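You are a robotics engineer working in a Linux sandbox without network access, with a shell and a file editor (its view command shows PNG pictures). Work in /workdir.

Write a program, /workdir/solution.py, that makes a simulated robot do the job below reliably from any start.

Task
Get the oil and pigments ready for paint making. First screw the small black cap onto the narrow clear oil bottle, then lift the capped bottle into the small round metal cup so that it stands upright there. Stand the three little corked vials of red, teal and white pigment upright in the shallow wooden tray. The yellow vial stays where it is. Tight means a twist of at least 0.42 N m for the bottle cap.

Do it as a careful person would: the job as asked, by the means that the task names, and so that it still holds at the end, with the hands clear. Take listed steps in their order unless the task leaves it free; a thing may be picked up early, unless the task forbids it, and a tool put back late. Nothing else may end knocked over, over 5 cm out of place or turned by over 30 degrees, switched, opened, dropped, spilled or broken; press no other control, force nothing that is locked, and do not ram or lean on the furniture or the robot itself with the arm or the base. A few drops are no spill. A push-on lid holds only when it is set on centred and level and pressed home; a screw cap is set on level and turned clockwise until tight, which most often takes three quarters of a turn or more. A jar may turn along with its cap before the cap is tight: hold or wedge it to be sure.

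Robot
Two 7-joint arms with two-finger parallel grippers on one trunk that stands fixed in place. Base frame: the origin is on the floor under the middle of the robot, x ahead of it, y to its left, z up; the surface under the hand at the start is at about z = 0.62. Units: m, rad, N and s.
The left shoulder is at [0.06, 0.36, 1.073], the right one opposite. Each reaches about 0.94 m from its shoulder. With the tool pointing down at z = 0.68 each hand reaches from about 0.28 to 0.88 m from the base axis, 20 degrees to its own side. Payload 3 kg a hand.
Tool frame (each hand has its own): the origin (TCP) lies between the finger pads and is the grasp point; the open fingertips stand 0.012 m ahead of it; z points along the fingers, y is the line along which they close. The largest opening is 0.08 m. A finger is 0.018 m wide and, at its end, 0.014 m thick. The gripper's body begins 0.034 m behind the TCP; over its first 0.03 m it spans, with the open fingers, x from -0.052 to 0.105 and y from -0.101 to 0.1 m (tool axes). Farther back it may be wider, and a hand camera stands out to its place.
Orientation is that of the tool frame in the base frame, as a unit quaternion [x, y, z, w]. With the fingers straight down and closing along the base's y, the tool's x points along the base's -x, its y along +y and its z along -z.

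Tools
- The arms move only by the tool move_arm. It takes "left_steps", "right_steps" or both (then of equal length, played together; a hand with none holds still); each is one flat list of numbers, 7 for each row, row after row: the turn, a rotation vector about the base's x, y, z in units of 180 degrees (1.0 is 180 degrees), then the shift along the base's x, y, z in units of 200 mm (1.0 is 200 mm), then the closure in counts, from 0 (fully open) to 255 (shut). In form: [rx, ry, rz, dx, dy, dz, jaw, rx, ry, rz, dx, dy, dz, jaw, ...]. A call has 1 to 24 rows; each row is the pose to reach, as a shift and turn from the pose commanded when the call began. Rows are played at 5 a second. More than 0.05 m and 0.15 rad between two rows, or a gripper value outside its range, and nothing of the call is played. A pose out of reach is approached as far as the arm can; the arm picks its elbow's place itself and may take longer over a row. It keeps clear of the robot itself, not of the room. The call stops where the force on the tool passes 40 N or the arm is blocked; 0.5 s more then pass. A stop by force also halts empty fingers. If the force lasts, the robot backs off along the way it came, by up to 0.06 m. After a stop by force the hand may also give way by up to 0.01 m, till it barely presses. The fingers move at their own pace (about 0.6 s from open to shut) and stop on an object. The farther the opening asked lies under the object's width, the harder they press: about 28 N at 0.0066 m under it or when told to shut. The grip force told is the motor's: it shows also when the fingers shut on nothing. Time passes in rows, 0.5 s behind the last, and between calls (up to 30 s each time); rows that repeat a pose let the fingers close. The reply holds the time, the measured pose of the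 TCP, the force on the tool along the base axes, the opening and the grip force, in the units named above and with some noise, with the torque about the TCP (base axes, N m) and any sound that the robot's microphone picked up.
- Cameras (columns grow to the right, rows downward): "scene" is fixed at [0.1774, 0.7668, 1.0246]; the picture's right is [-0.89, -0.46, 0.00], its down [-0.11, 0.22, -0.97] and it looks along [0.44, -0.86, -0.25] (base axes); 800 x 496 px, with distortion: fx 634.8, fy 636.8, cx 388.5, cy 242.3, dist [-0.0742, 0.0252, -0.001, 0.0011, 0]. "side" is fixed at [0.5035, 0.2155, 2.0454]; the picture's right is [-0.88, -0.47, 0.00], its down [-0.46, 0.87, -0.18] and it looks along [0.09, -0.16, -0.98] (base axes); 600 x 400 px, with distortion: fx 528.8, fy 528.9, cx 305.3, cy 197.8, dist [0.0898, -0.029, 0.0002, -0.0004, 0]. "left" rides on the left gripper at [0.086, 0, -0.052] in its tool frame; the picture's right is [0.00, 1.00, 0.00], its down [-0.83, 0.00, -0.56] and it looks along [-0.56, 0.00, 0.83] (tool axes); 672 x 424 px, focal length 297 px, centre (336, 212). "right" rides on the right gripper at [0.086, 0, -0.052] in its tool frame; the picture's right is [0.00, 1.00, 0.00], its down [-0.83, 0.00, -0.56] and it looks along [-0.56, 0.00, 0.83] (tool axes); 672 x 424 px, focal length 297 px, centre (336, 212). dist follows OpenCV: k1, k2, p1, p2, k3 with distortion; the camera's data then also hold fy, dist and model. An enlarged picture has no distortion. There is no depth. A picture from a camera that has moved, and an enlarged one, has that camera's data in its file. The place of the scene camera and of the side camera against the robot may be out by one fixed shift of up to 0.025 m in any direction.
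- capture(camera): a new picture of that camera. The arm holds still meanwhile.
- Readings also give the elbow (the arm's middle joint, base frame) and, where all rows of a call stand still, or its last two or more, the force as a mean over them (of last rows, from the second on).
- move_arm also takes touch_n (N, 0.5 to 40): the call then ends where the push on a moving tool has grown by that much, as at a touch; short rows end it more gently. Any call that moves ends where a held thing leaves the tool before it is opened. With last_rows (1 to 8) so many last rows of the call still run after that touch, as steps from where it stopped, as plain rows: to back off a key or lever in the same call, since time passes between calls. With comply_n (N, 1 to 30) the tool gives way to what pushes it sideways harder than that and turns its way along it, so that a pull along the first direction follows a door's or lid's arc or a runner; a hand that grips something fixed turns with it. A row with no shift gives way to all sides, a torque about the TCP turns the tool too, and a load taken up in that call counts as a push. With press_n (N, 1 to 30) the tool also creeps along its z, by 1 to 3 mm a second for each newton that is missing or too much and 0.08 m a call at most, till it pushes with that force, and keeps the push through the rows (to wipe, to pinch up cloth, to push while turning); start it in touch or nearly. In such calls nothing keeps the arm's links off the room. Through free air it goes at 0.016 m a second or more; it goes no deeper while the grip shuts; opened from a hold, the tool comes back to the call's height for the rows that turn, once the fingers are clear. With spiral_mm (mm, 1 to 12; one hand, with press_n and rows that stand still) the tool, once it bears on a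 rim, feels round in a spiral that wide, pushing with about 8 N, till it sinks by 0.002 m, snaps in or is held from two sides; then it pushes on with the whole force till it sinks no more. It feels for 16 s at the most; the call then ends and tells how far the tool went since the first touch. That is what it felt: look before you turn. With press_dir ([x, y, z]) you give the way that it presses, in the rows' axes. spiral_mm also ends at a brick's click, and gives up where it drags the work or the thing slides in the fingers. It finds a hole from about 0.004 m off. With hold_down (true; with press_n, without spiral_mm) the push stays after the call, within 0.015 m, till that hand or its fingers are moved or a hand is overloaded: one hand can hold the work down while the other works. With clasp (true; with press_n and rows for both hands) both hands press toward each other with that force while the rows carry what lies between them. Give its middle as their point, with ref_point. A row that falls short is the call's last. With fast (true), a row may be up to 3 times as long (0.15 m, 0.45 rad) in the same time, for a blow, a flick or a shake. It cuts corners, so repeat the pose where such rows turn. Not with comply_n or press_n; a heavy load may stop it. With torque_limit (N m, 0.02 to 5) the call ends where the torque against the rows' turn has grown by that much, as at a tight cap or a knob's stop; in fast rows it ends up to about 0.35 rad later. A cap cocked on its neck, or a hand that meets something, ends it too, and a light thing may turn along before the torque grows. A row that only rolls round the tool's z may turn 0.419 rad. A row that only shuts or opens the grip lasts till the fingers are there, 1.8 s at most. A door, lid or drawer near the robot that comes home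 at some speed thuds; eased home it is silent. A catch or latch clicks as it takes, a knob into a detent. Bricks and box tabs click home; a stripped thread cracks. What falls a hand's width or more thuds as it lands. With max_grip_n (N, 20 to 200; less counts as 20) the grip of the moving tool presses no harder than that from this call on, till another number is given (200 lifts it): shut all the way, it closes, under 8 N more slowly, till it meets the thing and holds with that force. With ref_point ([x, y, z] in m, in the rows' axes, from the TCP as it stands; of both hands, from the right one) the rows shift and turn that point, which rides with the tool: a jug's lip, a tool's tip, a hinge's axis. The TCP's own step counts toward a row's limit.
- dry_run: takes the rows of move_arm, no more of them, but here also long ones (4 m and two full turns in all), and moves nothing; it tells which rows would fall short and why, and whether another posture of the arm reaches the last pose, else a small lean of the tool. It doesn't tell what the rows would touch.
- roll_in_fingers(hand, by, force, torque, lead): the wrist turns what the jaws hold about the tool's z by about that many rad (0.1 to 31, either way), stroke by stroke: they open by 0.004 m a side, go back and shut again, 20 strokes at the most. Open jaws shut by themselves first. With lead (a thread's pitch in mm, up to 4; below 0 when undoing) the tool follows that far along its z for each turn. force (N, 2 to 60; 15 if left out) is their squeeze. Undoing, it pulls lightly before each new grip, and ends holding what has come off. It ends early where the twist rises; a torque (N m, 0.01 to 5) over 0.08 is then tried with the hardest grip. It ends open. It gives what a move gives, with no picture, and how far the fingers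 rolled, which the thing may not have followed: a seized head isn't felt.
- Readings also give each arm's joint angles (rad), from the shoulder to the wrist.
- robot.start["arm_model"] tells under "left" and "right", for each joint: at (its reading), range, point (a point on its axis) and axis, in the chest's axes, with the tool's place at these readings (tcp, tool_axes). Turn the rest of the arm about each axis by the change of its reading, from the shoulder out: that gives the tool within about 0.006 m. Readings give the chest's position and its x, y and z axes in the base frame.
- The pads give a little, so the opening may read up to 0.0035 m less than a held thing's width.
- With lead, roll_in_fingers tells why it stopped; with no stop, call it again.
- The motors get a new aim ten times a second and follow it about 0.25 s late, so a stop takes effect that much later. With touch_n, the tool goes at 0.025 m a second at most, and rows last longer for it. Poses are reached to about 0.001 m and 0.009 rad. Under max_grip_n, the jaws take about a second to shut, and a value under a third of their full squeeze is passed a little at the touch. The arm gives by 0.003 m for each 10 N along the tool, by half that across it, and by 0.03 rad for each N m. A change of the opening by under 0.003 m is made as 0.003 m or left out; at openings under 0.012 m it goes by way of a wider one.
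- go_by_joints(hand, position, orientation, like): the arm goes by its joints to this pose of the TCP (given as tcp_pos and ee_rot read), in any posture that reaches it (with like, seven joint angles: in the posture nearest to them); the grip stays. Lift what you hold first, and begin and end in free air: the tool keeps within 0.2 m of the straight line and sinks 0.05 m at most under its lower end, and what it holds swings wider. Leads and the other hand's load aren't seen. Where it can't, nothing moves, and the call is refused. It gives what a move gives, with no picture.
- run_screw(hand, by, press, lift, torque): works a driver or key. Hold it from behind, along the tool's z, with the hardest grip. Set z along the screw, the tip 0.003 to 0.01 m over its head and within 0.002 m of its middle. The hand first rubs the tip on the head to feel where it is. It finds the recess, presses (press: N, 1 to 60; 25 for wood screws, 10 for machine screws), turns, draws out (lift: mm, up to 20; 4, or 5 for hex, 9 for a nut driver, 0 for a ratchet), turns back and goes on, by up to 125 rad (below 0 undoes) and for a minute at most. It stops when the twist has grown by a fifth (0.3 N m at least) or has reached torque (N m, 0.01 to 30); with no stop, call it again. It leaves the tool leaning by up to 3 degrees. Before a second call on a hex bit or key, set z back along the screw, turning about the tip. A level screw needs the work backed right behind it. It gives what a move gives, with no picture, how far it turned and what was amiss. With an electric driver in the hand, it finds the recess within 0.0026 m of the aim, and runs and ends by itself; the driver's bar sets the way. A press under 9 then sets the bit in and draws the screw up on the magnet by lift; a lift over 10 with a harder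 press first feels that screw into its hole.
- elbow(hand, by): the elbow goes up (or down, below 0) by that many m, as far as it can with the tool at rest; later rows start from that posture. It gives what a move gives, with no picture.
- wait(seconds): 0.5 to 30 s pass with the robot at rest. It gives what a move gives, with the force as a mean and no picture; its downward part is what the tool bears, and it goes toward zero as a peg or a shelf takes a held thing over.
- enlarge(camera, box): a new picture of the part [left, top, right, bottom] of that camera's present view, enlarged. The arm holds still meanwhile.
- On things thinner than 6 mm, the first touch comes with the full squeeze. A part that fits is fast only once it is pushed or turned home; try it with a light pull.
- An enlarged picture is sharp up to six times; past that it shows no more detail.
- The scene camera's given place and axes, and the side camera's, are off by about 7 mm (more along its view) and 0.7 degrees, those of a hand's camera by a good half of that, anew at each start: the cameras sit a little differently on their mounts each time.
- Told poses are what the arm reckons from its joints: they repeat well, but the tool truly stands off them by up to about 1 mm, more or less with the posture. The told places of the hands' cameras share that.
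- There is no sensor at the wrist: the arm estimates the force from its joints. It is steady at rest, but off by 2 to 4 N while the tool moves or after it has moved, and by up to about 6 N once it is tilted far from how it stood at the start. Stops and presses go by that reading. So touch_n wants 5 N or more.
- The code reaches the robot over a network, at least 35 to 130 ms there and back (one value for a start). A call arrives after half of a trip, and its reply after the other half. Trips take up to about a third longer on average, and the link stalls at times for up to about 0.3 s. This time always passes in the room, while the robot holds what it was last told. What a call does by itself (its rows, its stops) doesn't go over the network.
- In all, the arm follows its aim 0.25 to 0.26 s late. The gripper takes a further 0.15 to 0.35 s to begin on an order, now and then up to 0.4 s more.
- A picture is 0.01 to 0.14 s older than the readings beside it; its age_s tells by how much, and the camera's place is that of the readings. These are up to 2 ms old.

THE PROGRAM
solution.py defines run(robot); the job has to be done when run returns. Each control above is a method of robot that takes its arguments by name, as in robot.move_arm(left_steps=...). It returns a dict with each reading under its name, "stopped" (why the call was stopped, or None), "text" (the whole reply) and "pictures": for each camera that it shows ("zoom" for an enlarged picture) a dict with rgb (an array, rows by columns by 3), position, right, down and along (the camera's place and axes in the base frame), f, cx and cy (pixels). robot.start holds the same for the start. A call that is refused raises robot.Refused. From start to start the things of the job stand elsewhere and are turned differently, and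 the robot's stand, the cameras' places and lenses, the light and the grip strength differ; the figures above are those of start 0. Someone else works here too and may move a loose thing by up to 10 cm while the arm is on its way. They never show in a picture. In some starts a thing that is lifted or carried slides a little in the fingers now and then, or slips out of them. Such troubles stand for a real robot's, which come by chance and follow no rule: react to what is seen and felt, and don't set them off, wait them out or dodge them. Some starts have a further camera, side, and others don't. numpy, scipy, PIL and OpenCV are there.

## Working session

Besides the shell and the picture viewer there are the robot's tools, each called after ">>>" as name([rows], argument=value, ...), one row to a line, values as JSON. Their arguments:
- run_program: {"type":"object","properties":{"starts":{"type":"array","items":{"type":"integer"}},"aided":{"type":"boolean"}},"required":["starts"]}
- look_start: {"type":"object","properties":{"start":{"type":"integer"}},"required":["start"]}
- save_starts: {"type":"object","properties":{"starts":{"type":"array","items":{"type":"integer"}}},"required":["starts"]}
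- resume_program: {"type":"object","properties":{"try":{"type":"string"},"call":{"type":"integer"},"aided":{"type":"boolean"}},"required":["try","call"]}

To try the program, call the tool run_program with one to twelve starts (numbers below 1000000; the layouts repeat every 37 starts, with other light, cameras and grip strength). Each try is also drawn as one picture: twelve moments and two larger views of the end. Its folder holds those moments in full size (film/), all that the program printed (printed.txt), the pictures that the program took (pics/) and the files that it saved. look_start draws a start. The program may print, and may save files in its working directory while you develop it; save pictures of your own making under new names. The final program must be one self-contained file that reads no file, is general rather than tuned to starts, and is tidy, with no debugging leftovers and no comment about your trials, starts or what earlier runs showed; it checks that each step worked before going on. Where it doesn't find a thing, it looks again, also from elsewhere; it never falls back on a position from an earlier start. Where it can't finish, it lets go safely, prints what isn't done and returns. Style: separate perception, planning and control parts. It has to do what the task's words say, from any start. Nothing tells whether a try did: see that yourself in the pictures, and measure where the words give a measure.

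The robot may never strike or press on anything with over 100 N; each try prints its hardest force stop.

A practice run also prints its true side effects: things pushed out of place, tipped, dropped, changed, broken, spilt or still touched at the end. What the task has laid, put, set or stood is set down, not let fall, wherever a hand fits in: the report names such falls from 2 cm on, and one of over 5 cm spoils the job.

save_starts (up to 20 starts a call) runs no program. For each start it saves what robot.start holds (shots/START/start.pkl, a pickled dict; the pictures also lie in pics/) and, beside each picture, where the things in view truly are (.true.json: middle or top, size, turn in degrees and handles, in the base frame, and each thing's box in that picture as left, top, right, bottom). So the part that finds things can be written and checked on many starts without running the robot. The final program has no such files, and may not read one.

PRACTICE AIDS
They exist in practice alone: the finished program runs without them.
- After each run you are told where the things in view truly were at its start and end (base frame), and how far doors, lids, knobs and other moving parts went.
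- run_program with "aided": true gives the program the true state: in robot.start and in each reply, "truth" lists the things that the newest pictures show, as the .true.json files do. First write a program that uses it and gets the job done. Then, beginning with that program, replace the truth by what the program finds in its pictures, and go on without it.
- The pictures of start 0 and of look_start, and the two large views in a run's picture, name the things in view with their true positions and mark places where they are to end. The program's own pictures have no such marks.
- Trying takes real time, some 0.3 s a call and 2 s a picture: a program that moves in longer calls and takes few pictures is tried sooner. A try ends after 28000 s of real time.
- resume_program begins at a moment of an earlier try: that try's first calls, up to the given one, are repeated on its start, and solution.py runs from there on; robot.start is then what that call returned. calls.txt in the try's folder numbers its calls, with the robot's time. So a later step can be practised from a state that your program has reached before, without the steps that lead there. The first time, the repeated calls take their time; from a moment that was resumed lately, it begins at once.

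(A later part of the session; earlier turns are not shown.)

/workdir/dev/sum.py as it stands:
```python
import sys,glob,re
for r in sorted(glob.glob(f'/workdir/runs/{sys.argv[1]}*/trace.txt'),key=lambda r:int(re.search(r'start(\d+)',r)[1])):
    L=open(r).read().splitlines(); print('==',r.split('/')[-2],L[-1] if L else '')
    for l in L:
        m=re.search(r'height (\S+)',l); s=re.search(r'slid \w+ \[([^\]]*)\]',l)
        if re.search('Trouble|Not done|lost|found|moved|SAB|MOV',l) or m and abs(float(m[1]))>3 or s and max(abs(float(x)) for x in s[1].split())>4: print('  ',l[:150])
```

>>> run_program(starts=[137,138,139,140,141,142,143,144,145,146,147,148])

```text
start 137: the program ran to its end; ended at 368 s after 204 calls; force stops 0; side effects: none; picture: runs/033_start137/film.png
truly, at the start (base frame, m): linseed oil bottle middle [0.528, 0.222, 0.704], turned 38.0 degrees; medium cup middle [0.873, 0.036, 0.65], turned 144.0 degrees; pigment vial middle [0.57, -0.166, 0.648], turned 125.0 degrees; vial tray middle [0.818, -0.112, 0.635], turned -174.0 degrees; pigment vial middle [0.527, -0.117, 0.648], turned 88.0 degrees; pigment vial middle [0.61, -0.502, 0.648], turned 40.0 degrees; desk fan vanes middle [0.855, 0.257, 0.885], turned to 0.0 degrees (shut 0.0, open 180.0); pigment vial middle [0.79, -0.3, 0.648], turned 0.0 degrees; bottle cap middle [0.61, 0.06, 0.628], turned 0.0 degrees; desk fan speed dial middle [0.829, 0.248, 0.667], turned to 0.0 degrees (shut 0.0, open 120.0); desk fan middle [0.895, 0.272, 0.819], turned -70.0 degrees; radio volume knob middle [0.921, -0.402, 0.676], turned to 0.0 degrees (shut 0.0, open 270.0); blue paint swatch middle [0.493, 0.61, 0.852], turned -90.0 degrees
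truly, at the end (base frame, m): linseed oil bottle middle [0.871, 0.035, 0.712], turned 20.0 degrees; medium cup middle [0.873, 0.036, 0.65], turned 144.0 degrees; pigment vial middle [0.806, -0.14, 0.653], turned 93.0 degrees; vial tray middle [0.818, -0.112, 0.635], turned -174.0 degrees; pigment vial middle [0.776, -0.13, 0.653], turned 78.0 degrees; pigment vial middle [0.786, -0.086, 0.653], turned 176.0 degrees; blue paint swatch middle [0.493, 0.61, 0.852], turned -90.0 degrees
truly, parts that move: desk fan vanes turns from 0 (shut) to 180 (open) degrees: 0 at the start, 0 to 0 on the way, 0 at the end; desk fan speed dial turns from 0 (shut) to 120 (open) degrees: 0 at the start, 0 to 0 on the way, 0 at the end; radio volume knob turns from 0 (shut) to 270 (open) degrees: 0 at the start, 0 to 0 on the way, 0 at the end; top plan chest drawer slides from 0 (shut) to 613 (open) mm: 0 at the start, 0 to 0 on the way, 0 at the end; second plan chest drawer slides from 0 (shut) to 613 (open) mm: 0 at the start, 0 to 0 on the way, 0 at the end; third plan chest drawer slides from 0 (shut) to 613 (open) mm: 0 at the start, 0 to 0 on the way, 0 at the end; radio tuning knob turns from 0 (shut) to 270 (open) degrees: 0 at the start, 0 to 0 on the way, 0 at the end
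#148 Trouble: the teal has slid in the fingers
#204 END views 63 sim 368 real 1332

start 138: the program ran to its end; ended at 312 s after 177 calls; force stops 0; side effects: none; picture: runs/033_start138/film.png
truly, at the start (base frame, m): linseed oil bottle middle [0.635, 0.439, 0.704], turned -58.0 degrees; medium cup middle [0.75, 0.16, 0.65], turned 0.0 degrees; pigment vial middle [0.52, -0.064, 0.648], turned -53.0 degrees; vial tray middle [0.854, 0.031, 0.635], turned -6.0 degrees; pigment vial middle [0.731, -0.006, 0.648], turned 73.0 degrees; pigment vial middle [0.746, -0.243, 0.648], turned -138.0 degrees; desk fan vanes middle [0.855, 0.357, 0.885], turned to 0.0 degrees (shut 0.0, open 180.0); pigment vial middle [0.79, -0.2, 0.648], turned 0.0 degrees; radio volume knob middle [0.921, -0.302, 0.676], turned to 0.0 degrees (shut 0.0, open 270.0); radio middle [0.972, -0.25, 0.716], turned -90.0 degrees; bottle cap middle [0.61, 0.16, 0.628], turned 0.0 degrees; radio tuning knob middle [0.921, -0.349, 0.676], turned to 0.0 degrees (shut 0.0, open 270.0)
truly, at the end (base frame, m): linseed oil bottle middle [0.749, 0.16, 0.712], turned -75.0 degrees; medium cup middle [0.75, 0.16, 0.65], turned 0.0 degrees; pigment vial middle [0.802, 0.078, 0.653], turned -99.0 degrees; vial tray middle [0.855, 0.03, 0.635], turned -5.0 degrees; pigment vial middle [0.826, 0.02, 0.653], turned 58.0 degrees; pigment vial middle [0.809, -0.008, 0.653], turned -136.0 degrees
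truly, parts that move: desk fan vanes turns from 0 (shut) to 180 (open) degrees: 0 at the start, 0 to 0 on the way, 0 at the end; radio volume knob turns from 0 (shut) to 270 (open) degrees: 0 at the start, 0 to 0 on the way, 0 at the end; radio tuning knob turns from 0 (shut) to 270 (open) degrees: 0 at the start, 0 to 0 on the way, 0 at the end; top plan chest drawer slides from 0 (shut) to 613 (open) mm: 0 at the start, 0 to 0 on the way, 0 at the end; desk fan speed dial turns from 0 (shut) to 120 (open) degrees: 0 at the start, 0 to 0 on the way, 0 at the end; second plan chest drawer slides from 0 (shut) to 613 (open) mm: 0 at the start, 0 to 0 on the way, 0 at the end; third plan chest drawer slides from 0 (shut) to 613 (open) mm: 0 at the start, 0 to 0 on the way, 0 at the end; fourth plan chest drawer slides from 0 (shut) to 613 (open) mm: 0 at the start, 0 to 0 on the way, 0 at the end
#177 END views 48 sim 312 real 1324

start 139: the program ran to its end; ended at 373 s after 211 calls; force stops 0; side effects: none; picture: runs/033_start139/film.png
truly, at the start (base frame, m): linseed oil bottle middle [0.625, 0.259, 0.704], turned -162.0 degrees; medium cup middle [0.831, 0.097, 0.65], turned 96.0 degrees; pigment vial middle [0.484, -0.242, 0.648], turned -170.0 degrees; vial tray middle [0.773, -0.061, 0.635], turned 23.0 degrees; pigment vial middle [0.506, 0.038, 0.648], turned 167.0 degrees; pigment vial middle [0.561, -0.074, 0.648], turned -55.0 degrees; desk fan vanes middle [0.805, 0.307, 0.885], turned to 0.0 degrees (shut 0.0, open 180.0); desk fan middle [0.845, 0.322, 0.819], turned -70.0 degrees; desk fan speed dial middle [0.779, 0.298, 0.667], turned to 0.0 degrees (shut 0.0, open 120.0); bottle cap middle [0.56, 0.11, 0.628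], turned 0.0 degrees; pigment vial middle [0.74, -0.25, 0.648], turned 0.0 degrees
truly, at the end (base frame, m): linseed oil bottle middle [0.831, 0.097, 0.712], turned -176.0 degrees; medium cup middle [0.831, 0.097, 0.65], turned 96.0 degrees; pigment vial middle [0.733, -0.078, 0.653], turned -168.0 degrees; vial tray middle [0.773, -0.061, 0.635], turned 23.0 degrees; pigment vial middle [0.777, -0.078, 0.653], turned 164.0 degrees; pigment vial middle [0.78, -0.042, 0.653], turned -69.0 degrees; desk fan vanes middle [0.805, 0.307, 0.885], turned to 0.0 degrees (shut 0.0, open 180.0); track light switch middle [0.376, -0.784, 1.1], turned to -7.0 degrees (shut -7.0, open 7.0)
truly, parts that move: desk fan vanes turns from 0 (shut) to 180 (open) degrees: 0 at the start, 0 to 0 on the way, 0 at the end; desk fan speed dial turns from 0 (shut) to 120 (open) degrees: 0 at the start, 0 to 0 on the way, 0 at the end; track light switch turns from -7 (shut) to 7 (open) degrees: -7 at the start, -7 to -7 on the way, -7 at the end; top plan chest drawer slides from 0 (shut) to 613 (open) mm: 0 at the start, 0 to 0 on the way, 0 at the end; second plan chest drawer slides from 0 (shut) to 613 (open) mm: 0 at the start, 0 to 0 on the way, 0 at the end; light box dimmer dial turns from 0 (shut) to 120 (open) degrees: 0 at the start, 0 to 0 on the way, 0 at the end; third plan chest drawer slides from 0 (shut) to 613 (open) mm: 0 at the start, 0 to 0 on the way, 0 at the end; fourth plan chest drawer slides from 0 (shut) to 613 (open) mm: 0 at the start, 0 to 0 on the way, 0 at the end
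#123 Trouble: the white has slid in the fingers
#211 END views 61 sim 373 real 1410

start 140: the program ran to its end; ended at 331 s after 180 calls; force stops 0; side effects: none; picture: runs/033_start140/film.png
truly, at the start (base frame, m): linseed oil bottle middle [0.676, 0.281, 0.704], turned 117.0 degrees; medium cup middle [0.75, 0.11, 0.65], turned 0.0 degrees; pigment vial middle [0.433, -0.152, 0.648], turned 71.0 degrees; vial tray middle [0.831, -0.059, 0.635], turned 164.0 degrees; pigment vial middle [0.551, 0.058, 0.648], turned 166.0 degrees; pigment vial middle [0.615, -0.065, 0.648], turned 79.0 degrees; pigment vial middle [0.79, -0.25, 0.648], turned 0.0 degrees; desk fan vanes middle [0.855, 0.307, 0.885], turned to 0.0 degrees (shut 0.0, open 180.0); bottle cap middle [0.61, 0.11, 0.628], turned 0.0 degrees; radio middle [0.972, -0.3, 0.716], turned -90.0 degrees; radio volume knob middle [0.921, -0.352, 0.676], turned to 0.0 degrees (shut 0.0, open 270.0); radio tuning knob middle [0.921, -0.399, 0.676], turned to 0.0 degrees (shut 0.0, open 270.0); top plan chest drawer middle [0.649, 0.02, 0.532], slid to 0.0 (shut 0.0, open 0.613); desk fan speed dial middle [0.829, 0.298, 0.667], turned to 0.0 degrees (shut 0.0, open 120.0)
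truly, at the end (base frame, m): linseed oil bottle middle [0.749, 0.111, 0.712], turned 116.0 degrees; medium cup middle [0.75, 0.11, 0.65], turned 0.0 degrees; pigment vial middle [0.795, -0.078, 0.653], turned 41.0 degrees; vial tray middle [0.831, -0.059, 0.635], turned 164.0 degrees; pigment vial middle [0.795, -0.032, 0.653], turned 151.0 degrees; pigment vial middle [0.833, -0.058, 0.653], turned 109.0 degrees; track light switch middle [0.426, -0.784, 1.1], turned to -7.0 degrees (shut -7.0, open 7.0); studio light switch middle [0.38, -0.784, 1.1], turned to 7.0 degrees (shut -7.0, open 7.0)
truly, parts that move: desk fan vanes turns from 0 (shut) to 180 (open) degrees: 0 at the start, 0 to 0 on the way, 0 at the end; radio volume knob turns from 0 (shut) to 270 (open) degrees: 0 at the start, 0 to 0 on the way, 0 at the end; radio tuning knob turns from 0 (shut) to 270 (open) degrees: 0 at the start, 0 to 0 on the way, 0 at the end; top plan chest drawer slides from 0 (shut) to 613 (open) mm: 0 at the start, 0 to 0 on the way, 0 at the end; desk fan speed dial turns from 0 (shut) to 120 (open) degrees: 0 at the start, 0 to 0 on the way, 0 at the end; track light switch turns from -7 (shut) to 7 (open) degrees: -7 at the start, -7 to -7 on the way, -7 at the end; studio light switch turns from -7 (shut) to 7 (open) degrees: 7 at the start, 7 to 7 on the way, 7 at the end; second plan chest drawer slides from 0 (shut) to 613 (open) mm: 0 at the start, 0 to 0 on the way, 0 at the end
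#180 END views 51 sim 331 real 1315

start 141: the program ran to its end; ended at 365 s after 207 calls; force stops 0; side effects: none; picture: runs/033_start141/film.png
truly, at the start (base frame, m): linseed oil bottle middle [0.579, 0.402, 0.704], turned -153.0 degrees; medium cup middle [0.601, 0.25, 0.65], turned 123.0 degrees; pigment vial middle [0.637, -0.199, 0.648], turned -72.0 degrees; vial tray middle [0.834, -0.004, 0.635], turned -150.0 degrees; pigment vial middle [0.746, -0.228, 0.648], turned 46.0 degrees; pigment vial middle [0.654, -0.076, 0.648], turned -96.0 degrees; desk fan vanes middle [0.855, 0.357, 0.885], turned to 0.0 degrees (shut 0.0, open 180.0); pigment vial middle [0.79, -0.2, 0.648], turned 0.0 degrees; bottle cap middle [0.61, 0.16, 0.628], turned 0.0 degrees; blue paint swatch middle [0.493, 0.71, 0.852], turned -90.0 degrees; desk fan speed dial middle [0.829, 0.348, 0.667], turned to 0.0 degrees (shut 0.0, open 120.0); desk fan middle [0.895, 0.372, 0.819], turned -70.0 degrees; light box dimmer dial middle [0.566, 0.77, 0.895], turned to 0.0 degrees (shut 0.0, open 120.0); radio volume knob middle [0.921, -0.302, 0.676], turned to 0.0 degrees (shut 0.0, open 270.0); radio middle [0.972, -0.25, 0.716], turned -90.0 degrees; radio tuning knob middle [0.921, -0.349, 0.676], turned to 0.0 degrees (shut 0.0, open 270.0)
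truly, at the end (base frame, m): linseed oil bottle middle [0.601, 0.25, 0.712], turned -170.0 degrees; medium cup middle [0.601, 0.25, 0.65], turned 123.0 degrees; pigment vial middle [0.821, 0.02, 0.653], turned -70.0 degrees; vial tray middle [0.834, -0.004, 0.635], turned -150.0 degrees; pigment vial middle [0.784, -0.034, 0.653], turned 62.0 degrees; pigment vial middle [0.818, -0.032, 0.653], turned -80.0 degrees; bottle cap middle [0.601, 0.25, 0.792], turned 53.0 degrees; blue paint swatch middle [0.493, 0.71, 0.852], turned -90.0 degrees
truly, parts that move: desk fan vanes turns from 0 (shut) to 180 (open) degrees: 0 at the start, 0 to 0 on the way, 0 at the end; desk fan speed dial turns from 0 (shut) to 120 (open) degrees: 0 at the start, 0 to 0 on the way, 0 at the end; light box dimmer dial turns from 0 (shut) to 120 (open) degrees: 0 at the start, 0 to 0 on the way, 0 at the end; radio volume knob turns from 0 (shut) to 270 (open) degrees: 0 at the start, 0 to 0 on the way, 0 at the end; radio tuning knob turns from 0 (shut) to 270 (open) degrees: 0 at the start, 0 to 0 on the way, 0 at the end; top plan chest drawer slides from 0 (shut) to 613 (open) mm: 0 at the start, 0 to 0 on the way, 0 at the end; second plan chest drawer slides from 0 (shut) to 613 (open) mm: 0 at the start, 0 to 0 on the way, 0 at the end; third plan chest drawer slides from 0 (shut) to 613 (open) mm: 0 at the start, 0 to 0 on the way, 0 at the end
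#207 END views 51 sim 365 real 1341

start 142: the program ran to its end; ended at 322 s after 192 calls; force stops 0; side effects: none; picture: runs/033_start142/film.png
truly, at the start (base frame, m): linseed oil bottle middle [0.686, 0.453, 0.704], turned 15.0 degrees; medium cup middle [0.648, 0.275, 0.65], turned 65.0 degrees; pigment vial middle [0.537, -0.043, 0.648], turned -86.0 degrees; vial tray middle [0.778, -0.011, 0.635], turned -25.0 degrees; pigment vial middle [0.467, -0.079, 0.648], turned -101.0 degrees; pigment vial middle [0.573, -0.281, 0.648], turned 68.0 degrees; blue paint swatch middle [0.493, 0.71, 0.852], turned -90.0 degrees; desk fan vanes middle [0.855, 0.357, 0.885], turned to 0.0 degrees (shut 0.0, open 180.0); light box dimmer dial middle [0.566, 0.77, 0.895], turned to 0.0 degrees (shut 0.0, open 120.0); pigment vial middle [0.79, -0.2, 0.648], turned 0.0 degrees; bottle cap middle [0.61, 0.16, 0.628], turned 0.0 degrees
truly, at the end (base frame, m): linseed oil bottle middle [0.648, 0.275, 0.712], turned -15.0 degrees; medium cup middle [0.648, 0.275, 0.65], turned 65.0 degrees; pigment vial middle [0.786, 0.002, 0.653], turned -114.0 degrees; vial tray middle [0.778, -0.011, 0.635], turned -25.0 degrees; pigment vial middle [0.778, -0.043, 0.653], turned -119.0 degrees; pigment vial middle [0.739, 0.006, 0.653], turned 98.0 degrees; bottle cap middle [0.648, 0.275, 0.792], turned 97.0 degrees; blue paint swatch middle [0.493, 0.71, 0.852], turned -90.0 degrees
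truly, parts that move: desk fan vanes turns from 0 (shut) to 180 (open) degrees: 0 at the start, 0 to 0 on the way, 0 at the end; light box dimmer dial turns from 0 (shut) to 120 (open) degrees: 0 at the start, 0 to 0 on the way, 0 at the end; top plan chest drawer slides from 0 (shut) to 613 (open) mm: 0 at the start, 0 to 0 on the way, 0 at the end; desk fan speed dial turns from 0 (shut) to 120 (open) degrees: 0 at the start, 0 to 0 on the way, 0 at the end; second plan chest drawer slides from 0 (shut) to 613 (open) mm: 0 at the start, 0 to 0 on the way, 0 at the end; third plan chest drawer slides from 0 (shut) to 613 (open) mm: 0 at the start, 0 to 0 on the way, 0 at the end; radio volume knob turns from 0 (shut) to 270 (open) degrees: 0 at the start, 0 to 0 on the way, 0 at the end; radio tuning knob turns from 0 (shut) to 270 (open) degrees: 0 at the start, 0 to 0 on the way, 0 at the end
#192 END views 51 sim 322 real 1297

start 143: the program ran to its end; ended at 391 s after 205 calls; force stops 0; side effects: none; picture: runs/033_start143/film.png
truly, at the start (base frame, m): linseed oil bottle middle [0.544, 0.297, 0.704], turned 38.0 degrees; medium cup middle [0.634, 0.025, 0.65], turned 48.0 degrees; pigment vial middle [0.726, 0.152, 0.648], turned 15.0 degrees; vial tray middle [0.826, -0.112, 0.635], turned 101.0 degrees; pigment vial middle [0.456, -0.089, 0.648], turned 158.0 degrees; pigment vial middle [0.57, -0.406, 0.648], turned 177.0 degrees; desk fan vanes middle [0.905, 0.307, 0.885], turned to 0.0 degrees (shut 0.0, open 180.0); bottle cap middle [0.66, 0.11, 0.628], turned 0.0 degrees; pigment vial middle [0.84, -0.25, 0.648], turned 0.0 degrees; desk fan speed dial middle [0.879, 0.298, 0.667], turned to 0.0 degrees (shut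 0.0, open 120.0); desk fan middle [0.945, 0.322, 0.819], turned -70.0 degrees; blue paint swatch middle [0.543, 0.66, 0.852], turned -90.0 degrees
truly, at the end (base frame, m): linseed oil bottle middle [0.633, 0.024, 0.712], turned 20.0 degrees; medium cup middle [0.634, 0.025, 0.65], turned 48.0 degrees; pigment vial middle [0.817, -0.147, 0.653], turned -16.0 degrees; vial tray middle [0.826, -0.112, 0.635], turned 101.0 degrees; pigment vial middle [0.842, -0.11, 0.653], turned -112.0 degrees; pigment vial middle [0.796, -0.104, 0.653], turned -124.0 degrees; blue paint swatch middle [0.543, 0.66, 0.852], turned -90.0 degrees; studio light switch middle [0.43, -0.784, 1.1], turned to 7.0 degrees (shut -7.0, open 7.0); wet room light switch middle [0.384, -0.784, 1.1], turned to 7.0 degrees (shut -7.0, open 7.0)
truly, parts that move: desk fan vanes turns from 0 (shut) to 180 (open) degrees: 0 at the start, 0 to 0 on the way, 0 at the end; desk fan speed dial turns from 0 (shut) to 120 (open) degrees: 0 at the start, 0 to 0 on the way, 0 at the end; studio light switch turns from -7 (shut) to 7 (open) degrees: 7 at the start, 7 to 7 on the way, 7 at the end; wet room light switch turns from -7 (shut) to 7 (open) degrees: 7 at the start, 7 to 7 on the way, 7 at the end; track light switch turns from -7 (shut) to 7 (open) degrees: -7 at the start, -7 to -7 on the way, -7 at the end; light box dimmer dial turns from 0 (shut) to 120 (open) degrees: 0 at the start, 0 to 0 on the way, 0 at the end; top plan chest drawer slides from 0 (shut) to 613 (open) mm: 0 at the start, 0 to 0 on the way, 0 at the end; second plan chest drawer slides from 0 (shut) to 613 (open) mm: 0 at the start, 0 to 0 on the way, 0 at the end
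#205 END views 56 sim 391 real 1483

start 144: the program ran to its end; ended at 300 s after 179 calls; force stops 0; side effects: none; picture: runs/033_start144/film.png
truly, at the start (base frame, m): linseed oil bottle middle [0.524, 0.239, 0.704], turned 117.0 degrees; medium cup middle [0.679, 0.24, 0.65], turned 15.0 degrees; pigment vial middle [0.559, -0.2, 0.648], turned -120.0 degrees; vial tray middle [0.77, 0.001, 0.635], turned -66.0 degrees; pigment vial middle [0.845, -0.177, 0.648], turned -122.0 degrees; pigment vial middle [0.73, -0.287, 0.648], turned -175.0 degrees; bottle cap middle [0.61, 0.11, 0.628], turned 0.0 degrees; desk fan vanes middle [0.855, 0.307, 0.885], turned to 0.0 degrees (shut 0.0, open 180.0); pigment vial middle [0.79, -0.25, 0.648], turned 0.0 degrees
truly, at the end (base frame, m): linseed oil bottle middle [0.679, 0.242, 0.712], turned 86.0 degrees; medium cup middle [0.679, 0.24, 0.65], turned 15.0 degrees; pigment vial middle [0.751, 0.041, 0.653], turned -104.0 degrees; vial tray middle [0.77, 0.001, 0.635], turned -66.0 degrees; pigment vial middle [0.789, -0.008, 0.653], turned -110.0 degrees; pigment vial middle [0.751, -0.025, 0.653], turned -176.0 degrees; bottle cap middle [0.679, 0.242, 0.792], turned 80.0 degrees
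truly, parts that move: desk fan vanes turns from 0 (shut) to 180 (open) degrees: 0 at the start, 0 to 0 on the way, 0 at the end; desk fan speed dial turns from 0 (shut) to 120 (open) degrees: 0 at the start, 0 to 0 on the way, 0 at the end; top plan chest drawer slides from 0 (shut) to 613 (open) mm: 0 at the start, 0 to 0 on the way, 0 at the end; second plan chest drawer slides from 0 (shut) to 613 (open) mm: 0 at the start, 0 to 0 on the way, 0 at the end; third plan chest drawer slides from 0 (shut) to 613 (open) mm: 0 at the start, 0 to 0 on the way, 0 at the end; light box dimmer dial turns from 0 (shut) to 120 (open) degrees: 0 at the start, 0 to 0 on the way, 0 at the end; radio volume knob turns from 0 (shut) to 270 (open) degrees: 0 at the start, 0 to 0 on the way, 0 at the end; radio tuning knob turns from 0 (shut) to 270 (open) degrees: 0 at the start, 0 to 0 on the way, 0 at the end
#179 END views 49 sim 300 real 1030

start 145: the program ran to its end; ended at 302 s after 181 calls; force stops 0; side effects: none; picture: runs/033_start145/film.png
truly, at the start (base frame, m): linseed oil bottle middle [0.589, 0.269, 0.704], turned 158.0 degrees; medium cup middle [0.864, 0.077, 0.65], turned -83.0 degrees; pigment vial middle [0.467, 0.034, 0.648], turned 86.0 degrees; vial tray middle [0.643, -0.102, 0.635], turned -20.0 degrees; pigment vial middle [0.707, -0.222, 0.648], turned -178.0 degrees; pigment vial middle [0.669, -0.44, 0.648], turned 106.0 degrees; desk fan vanes middle [0.855, 0.307, 0.885], turned to 0.0 degrees (shut 0.0, open 180.0); bottle cap middle [0.61, 0.11, 0.628], turned 0.0 degrees; desk fan speed dial middle [0.829, 0.298, 0.667], turned to 0.0 degrees (shut 0.0, open 120.0); pigment vial middle [0.79, -0.25, 0.648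], turned 0.0 degrees; desk fan middle [0.895, 0.322, 0.819], turned -70.0 degrees; blue paint swatch middle [0.493, 0.66, 0.852], turned -90.0 degrees
truly, at the end (base frame, m): linseed oil bottle middle [0.862, 0.077, 0.712], turned 94.0 degrees; medium cup middle [0.864, 0.077, 0.65], turned -84.0 degrees; pigment vial middle [0.662, -0.095, 0.653], turned 72.0 degrees; vial tray middle [0.643, -0.102, 0.635], turned -20.0 degrees; pigment vial middle [0.647, -0.134, 0.653], turned 149.0 degrees; pigment vial middle [0.603, -0.087, 0.653], turned 151.0 degrees; blue paint swatch middle [0.493, 0.66, 0.852], turned -90.0 degrees; light box dimmer dial middle [0.566, 0.72, 0.895], turned to 0.0 degrees (shut 0.0, open 120.0)
truly, parts that move: desk fan vanes turns from 0 (shut) to 180 (open) degrees: 0 at the start, 0 to 0 on the way, 0 at the end; desk fan speed dial turns from 0 (shut) to 120 (open) degrees: 0 at the start, 0 to 0 on the way, 0 at the end; top plan chest drawer slides from 0 (shut) to 613 (open) mm: 0 at the start, 0 to 0 on the way, 0 at the end; light box dimmer dial turns from 0 (shut) to 120 (open) degrees: 0 at the start, 0 to 0 on the way, 0 at the end; second plan chest drawer slides from 0 (shut) to 613 (open) mm: 0 at the start, 0 to 0 on the way, 0 at the end; third plan chest drawer slides from 0 (shut) to 613 (open) mm: 0 at the start, 0 to 0 on the way, 0 at the end; fourth plan chest drawer slides from 0 (shut) to 613 (open) mm: 0 at the start, 0 to 0 on the way, 0 at the end; radio volume knob turns from 0 (shut) to 270 (open) degrees: 0 at the start, 0 to 0 on the way, 0 at the end
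#181 END views 50 sim 302 real 1174

start 146: the program ran to its end; ended at 440 s after 268 calls; force stops 0; side effects: none; picture: runs/033_start146/film.png
truly, at the start (base frame, m): linseed oil bottle middle [0.68, 0.326, 0.704], turned 82.0 degrees; medium cup middle [0.75, 0.11, 0.65], turned 0.0 degrees; pigment vial middle [0.844, -0.004, 0.648], turned -151.0 degrees; vial tray middle [0.662, -0.054, 0.635], turned 2.0 degrees; pigment vial middle [0.677, -0.175, 0.648], turned 143.0 degrees; pigment vial middle [0.687, -0.299, 0.648], turned 104.0 degrees; desk fan vanes middle [0.855, 0.307, 0.885], turned to 0.0 degrees (shut 0.0, open 180.0); blue paint swatch middle [0.493, 0.66, 0.852], turned -90.0 degrees; pigment vial middle [0.79, -0.25, 0.648], turned 0.0 degrees; desk fan middle [0.895, 0.322, 0.819], turned -70.0 degrees; light box dimmer dial middle [0.566, 0.72, 0.895], turned to 0.0 degrees (shut 0.0, open 120.0); desk fan speed dial middle [0.829, 0.298, 0.667], turned to 0.0 degrees (shut 0.0, open 120.0); bottle cap middle [0.61, 0.11, 0.628], turned 0.0 degrees
truly, at the end (base frame, m): linseed oil bottle middle [0.748, 0.11, 0.712], turned 22.0 degrees; medium cup middle [0.75, 0.11, 0.65], turned 0.0 degrees; pigment vial middle [0.69, -0.053, 0.653], turned 147.0 degrees; vial tray middle [0.662, -0.054, 0.635], turned 2.0 degrees; pigment vial middle [0.646, -0.027, 0.653], turned 160.0 degrees; pigment vial middle [0.648, -0.067, 0.653], turned 32.0 degrees; blue paint swatch middle [0.493, 0.66, 0.852], turned -90.0 degrees; light box dimmer dial middle [0.566, 0.72, 0.895], turned to 0.0 degrees (shut 0.0, open 120.0)
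truly, parts that move: desk fan vanes turns from 0 (shut) to 180 (open) degrees: 0 at the start, 0 to 0 on the way, 0 at the end; light box dimmer dial turns from 0 (shut) to 120 (open) degrees: 0 at the start, 0 to 0 on the way, 0 at the end; desk fan speed dial turns from 0 (shut) to 120 (open) degrees: 0 at the start, 0 to 0 on the way, 0 at the end; top plan chest drawer slides from 0 (shut) to 613 (open) mm: 0 at the start, 0 to 0 on the way, 0 at the end; second plan chest drawer slides from 0 (shut) to 613 (open) mm: 0 at the start, 0 to 0 on the way, 0 at the end; third plan chest drawer slides from 0 (shut) to 613 (open) mm: 0 at the start, 0 to 0 on the way, 0 at the end; fourth plan chest drawer slides from 0 (shut) to 613 (open) mm: 0 at the start, 0 to 0 on the way, 0 at the end; radio volume knob turns from 0 (shut) to 270 (open) degrees: 0 at the start, 0 to 0 on the way, 0 at the end
#142 Trouble: the white has slid in the fingers
#169 Trouble: the white slipped out of the fingers
#268 END views 78 sim 440 real 1640

start 147: the program ran to its end; ended at 312 s after 189 calls; force stops 0; side effects: none; picture: runs/033_start147/film.png
truly, at the start (base frame, m): linseed oil bottle middle [0.631, 0.437, 0.704], turned 79.0 degrees; medium cup middle [0.877, -0.019, 0.65], turned -40.0 degrees; pigment vial middle [0.705, 0.068, 0.648], turned -4.0 degrees; vial tray middle [0.599, -0.041, 0.635], turned 93.0 degrees; pigment vial middle [0.482, -0.208, 0.648], turned -171.0 degrees; pigment vial middle [0.737, -0.21, 0.648], turned -117.0 degrees; bottle cap middle [0.61, 0.11, 0.628], turned 0.0 degrees; desk fan vanes middle [0.855, 0.307, 0.885], turned to 0.0 degrees (shut 0.0, open 180.0); pigment vial middle [0.79, -0.25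, 0.648], turned 0.0 degrees
truly, at the end (base frame, m): linseed oil bottle middle [0.874, -0.02, 0.712], turned 18.0 degrees; medium cup middle [0.877, -0.019, 0.65], turned -40.0 degrees; pigment vial middle [0.631, -0.127, 0.653], turned -19.0 degrees; vial tray middle [0.659, -0.109, 0.635], turned 93.0 degrees; pigment vial middle [0.656, -0.081, 0.653], turned -170.0 degrees; pigment vial middle [0.674, -0.123, 0.653], turned -57.0 degrees; blue paint swatch middle [0.493, 0.66, 0.852], turned -90.0 degrees; studio light switch middle [0.38, -0.784, 1.1], turned to 7.0 degrees (shut -7.0, open 7.0); light box dimmer dial middle [0.566, 0.72, 0.895], turned to 0.0 degrees (shut 0.0, open 120.0)
truly, parts that move: desk fan vanes turns from 0 (shut) to 180 (open) degrees: 0 at the start, 0 to 0 on the way, 0 at the end; track light switch turns from -7 (shut) to 7 (open) degrees: -7 at the start, -7 to -7 on the way, -7 at the end; studio light switch turns from -7 (shut) to 7 (open) degrees: 7 at the start, 7 to 7 on the way, 7 at the end; desk fan speed dial turns from 0 (shut) to 120 (open) degrees: 0 at the start, 0 to 0 on the way, 0 at the end; top plan chest drawer slides from 0 (shut) to 613 (open) mm: 0 at the start, 0 to 0 on the way, 0 at the end; light box dimmer dial turns from 0 (shut) to 120 (open) degrees: 0 at the start, 0 to 0 on the way, 0 at the end; second plan chest drawer slides from 0 (shut) to 613 (open) mm: 0 at the start, 0 to 0 on the way, 0 at the end; third plan chest drawer slides from 0 (shut) to 613 (open) mm: 0 at the start, 0 to 0 on the way, 0 at the end
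#189 END views 53 sim 312 real 1285

start 148: the program ran to its end; ended at 317 s after 186 calls; force stops 0; side effects: none; picture: runs/033_start148/film.png
truly, at the start (base frame, m): linseed oil bottle middle [0.584, 0.334, 0.704], turned -26.0 degrees; medium cup middle [0.698, 0.042, 0.65], turned -111.0 degrees; pigment vial middle [0.504, -0.081, 0.648], turned -100.0 degrees; vial tray middle [0.89, -0.088, 0.635], turned 92.0 degrees; pigment vial middle [0.761, -0.191, 0.648], turned -97.0 degrees; pigment vial middle [0.561, -0.278, 0.648], turned 154.0 degrees; desk fan vanes middle [0.855, 0.257, 0.885], turned to 0.0 degrees (shut 0.0, open 180.0); blue paint swatch middle [0.493, 0.61, 0.852], turned -90.0 degrees; bottle cap middle [0.61, 0.06, 0.628], turned 0.0 degrees; desk fan speed dial middle [0.829, 0.248, 0.667], turned to 0.0 degrees (shut 0.0, open 120.0); desk fan middle [0.895, 0.272, 0.819], turned -70.0 degrees; light box dimmer dial middle [0.566, 0.67, 0.895], turned to 0.0 degrees (shut 0.0, open 120.0); pigment vial middle [0.79, -0.3, 0.648], turned 0.0 degrees
truly, at the end (base frame, m): linseed oil bottle middle [0.697, 0.042, 0.712], turned -57.0 degrees; medium cup middle [0.698, 0.042, 0.65], turned -111.0 degrees; pigment vial middle [0.848, -0.059, 0.653], turned 36.0 degrees; vial tray middle [0.89, -0.088, 0.635], turned 92.0 degrees; pigment vial middle [0.862, -0.103, 0.653], turned -67.0 degrees; pigment vial middle [0.848, -0.148, 0.653], turned 123.0 degrees; blue paint swatch middle [0.493, 0.61, 0.852], turned -90.0 degrees; light box dimmer dial middle [0.566, 0.67, 0.895], turned to 0.0 degrees (shut 0.0, open 120.0)
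truly, parts that move: desk fan vanes turns from 0 (shut) to 180 (open) degrees: 0 at the start, 0 to 0 on the way, 0 at the end; desk fan speed dial turns from 0 (shut) to 120 (open) degrees: 0 at the start, 0 to 0 on the way, 0 at the end; light box dimmer dial turns from 0 (shut) to 120 (open) degrees: 0 at the start, 0 to 0 on the way, 0 at the end; top plan chest drawer slides from 0 (shut) to 613 (open) mm: 0 at the start, 0 to 0 on the way, 0 at the end; second plan chest drawer slides from 0 (shut) to 613 (open) mm: 0 at the start, 0 to 0 on the way, 0 at the end; third plan chest drawer slides from 0 (shut) to 613 (open) mm: 0 at the start, 0 to 0 on the way, 0 at the end; fourth plan chest drawer slides from 0 (shut) to 613 (open) mm: 0 at the start, 0 to 0 on the way, 0 at the end; radio volume knob turns from 0 (shut) to 270 (open) degrees: 0 at the start, 0 to 0 on the way, 0 at the end
#186 END views 53 sim 317 real 1242
```

```bash
cd /workdir && ls && python3 dev/sum.py 033 | head -120
```

```text
build.py
dev
mont.py
old
parts
pics
runs
shots
solution.py
start0
tools_lay.py
tools_lay2.py
== 033_start137 #204 t368 END views 63 sim 368 real 1332
   #147 t272   v42 slid teal [ 0.8 -0.  15.3] tilt 1
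   #148 t272 Trouble: the teal has slid in the fingers
== 033_start138 #177 t312 END views 48 sim 312 real 1324
   #166 t298    height 14.6
== 033_start139 #211 t373 END views 61 sim 373 real 1410
   #63 t127    height 9.2
   #123 t237   v32 slid white [ 4.4 -0.  17.2] tilt 1
   #123 t237 Trouble: the white has slid in the fingers
   #131 t250   v34 white moved 6.9 [ 0.597 -0.067  0.649] [-0.  0.  1.]
== 033_start140 #180 t331 END views 51 sim 331 real 1315
== 033_start141 #207 t365 END views 51 sim 365 real 1341
== 033_start142 #192 t322 END views 51 sim 322 real 1297
   #64 t119    height 9.2
== 033_start143 #205 t391 END views 56 sim 391 real 1483
== 033_start144 #179 t300 END views 49 sim 300 real 1030
   #47 t93    height 9.6
== 033_start145 #181 t302 END views 50 sim 302 real 1174
   #86 t171   v20 bottle moved 6.7 [0.585 0.233 0.706] [0. 0. 1.]
== 033_start146 #268 t440 END views 78 sim 440 real 1640
   #141 t239   v38 slid white [ 0.6  0.  14.5] tilt 1
   #142 t239 Trouble: the white has slid in the fingers
   #169 t273 Trouble: the white slipped out of the fingers
   #174 t278   v51 white found [ 0.676 -0.182  0.632] [ 0.49 -0.87  0.  ]
   #193 t315   v56 white moved 4.5 [ 0.565 -0.191  0.648] [ 0. -0.  1.]
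== 033_start147 #189 t312 END views 53 sim 312 real 1285
   #120 t215   v34 lost tray
   #120 t215   v34 tray found [ 0.657 -0.109  0.635] [0. 0. 1.]
== 033_start148 #186 t317 END views 53 sim 317 real 1242
```

```bash
cd /workdir && cat build.py
```

```text
import sys,glob
parts=sorted(glob.glob('/workdir/parts/[0-9]_*.py'))
src='\n\n'.join(open(p).read().rstrip('\n')+'\n' for p in parts)
open('/workdir/dev/sol.py','w').write(src)
if len(sys.argv)>1:
    extra='' if sys.argv[1]=='final' else '\n\n'+open(f'/workdir/dev/{sys.argv[1]}.py').read()
    open('/workdir/solution.py','w').write(src+extra)
print(src.count('\n'),'lines')
```

```bash
cd /workdir && cat runs/033_start147/trace.txt | sed -n 1,80p; ls runs/033_start147
```

```text
#17 t20 pick bottle left tilt0 [0.63  0.437 0.781] c0.0
#26 t63 set_down left [0.552 0.257 0.62 ]
#28 t68    height -0.1
#31 t71 hold_bottle bottle left tilt-88 [0.55  0.259 0.688] c0.6
#42 t92 pick cap right tilt0 [0.61  0.11  0.634] c0.1
#62 t119    height -0.9
#62 t119 screw_cap right
#83 t164 pick bottle right tilt45 [0.554 0.256 0.784] c1.8
#103 t186 set_down right [ 0.876 -0.02   0.628]
#105 t192    height 0.0
#110 t203 pick red left tilt0 [0.704 0.069 0.655] c0.0
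#120 t215   v34 lost tray
#120 t215   v34 tray found [ 0.657 -0.109  0.635] [0. 0. 1.]
#129 t226 set_down left [ 0.63  -0.126  0.625]
#132 t232    height -0.1
#138 t242 pick white right tilt0 [ 0.736 -0.209  0.655] c0.1
#154 t260 set_down right [ 0.672 -0.123  0.625]
#157 t266    height 0.4
#162 t278 pick teal left tilt0 [ 0.482 -0.208  0.655] c0.0
#180 t299 set_down left [ 0.656 -0.08   0.625]
#182 t304    height -0.3
#185 t307 overview
#189 t312 END views 53 sim 312 real 1285
calls.txt
film
film.png
log.pkl
pics
printed.txt
solution.py
trace.txt
```

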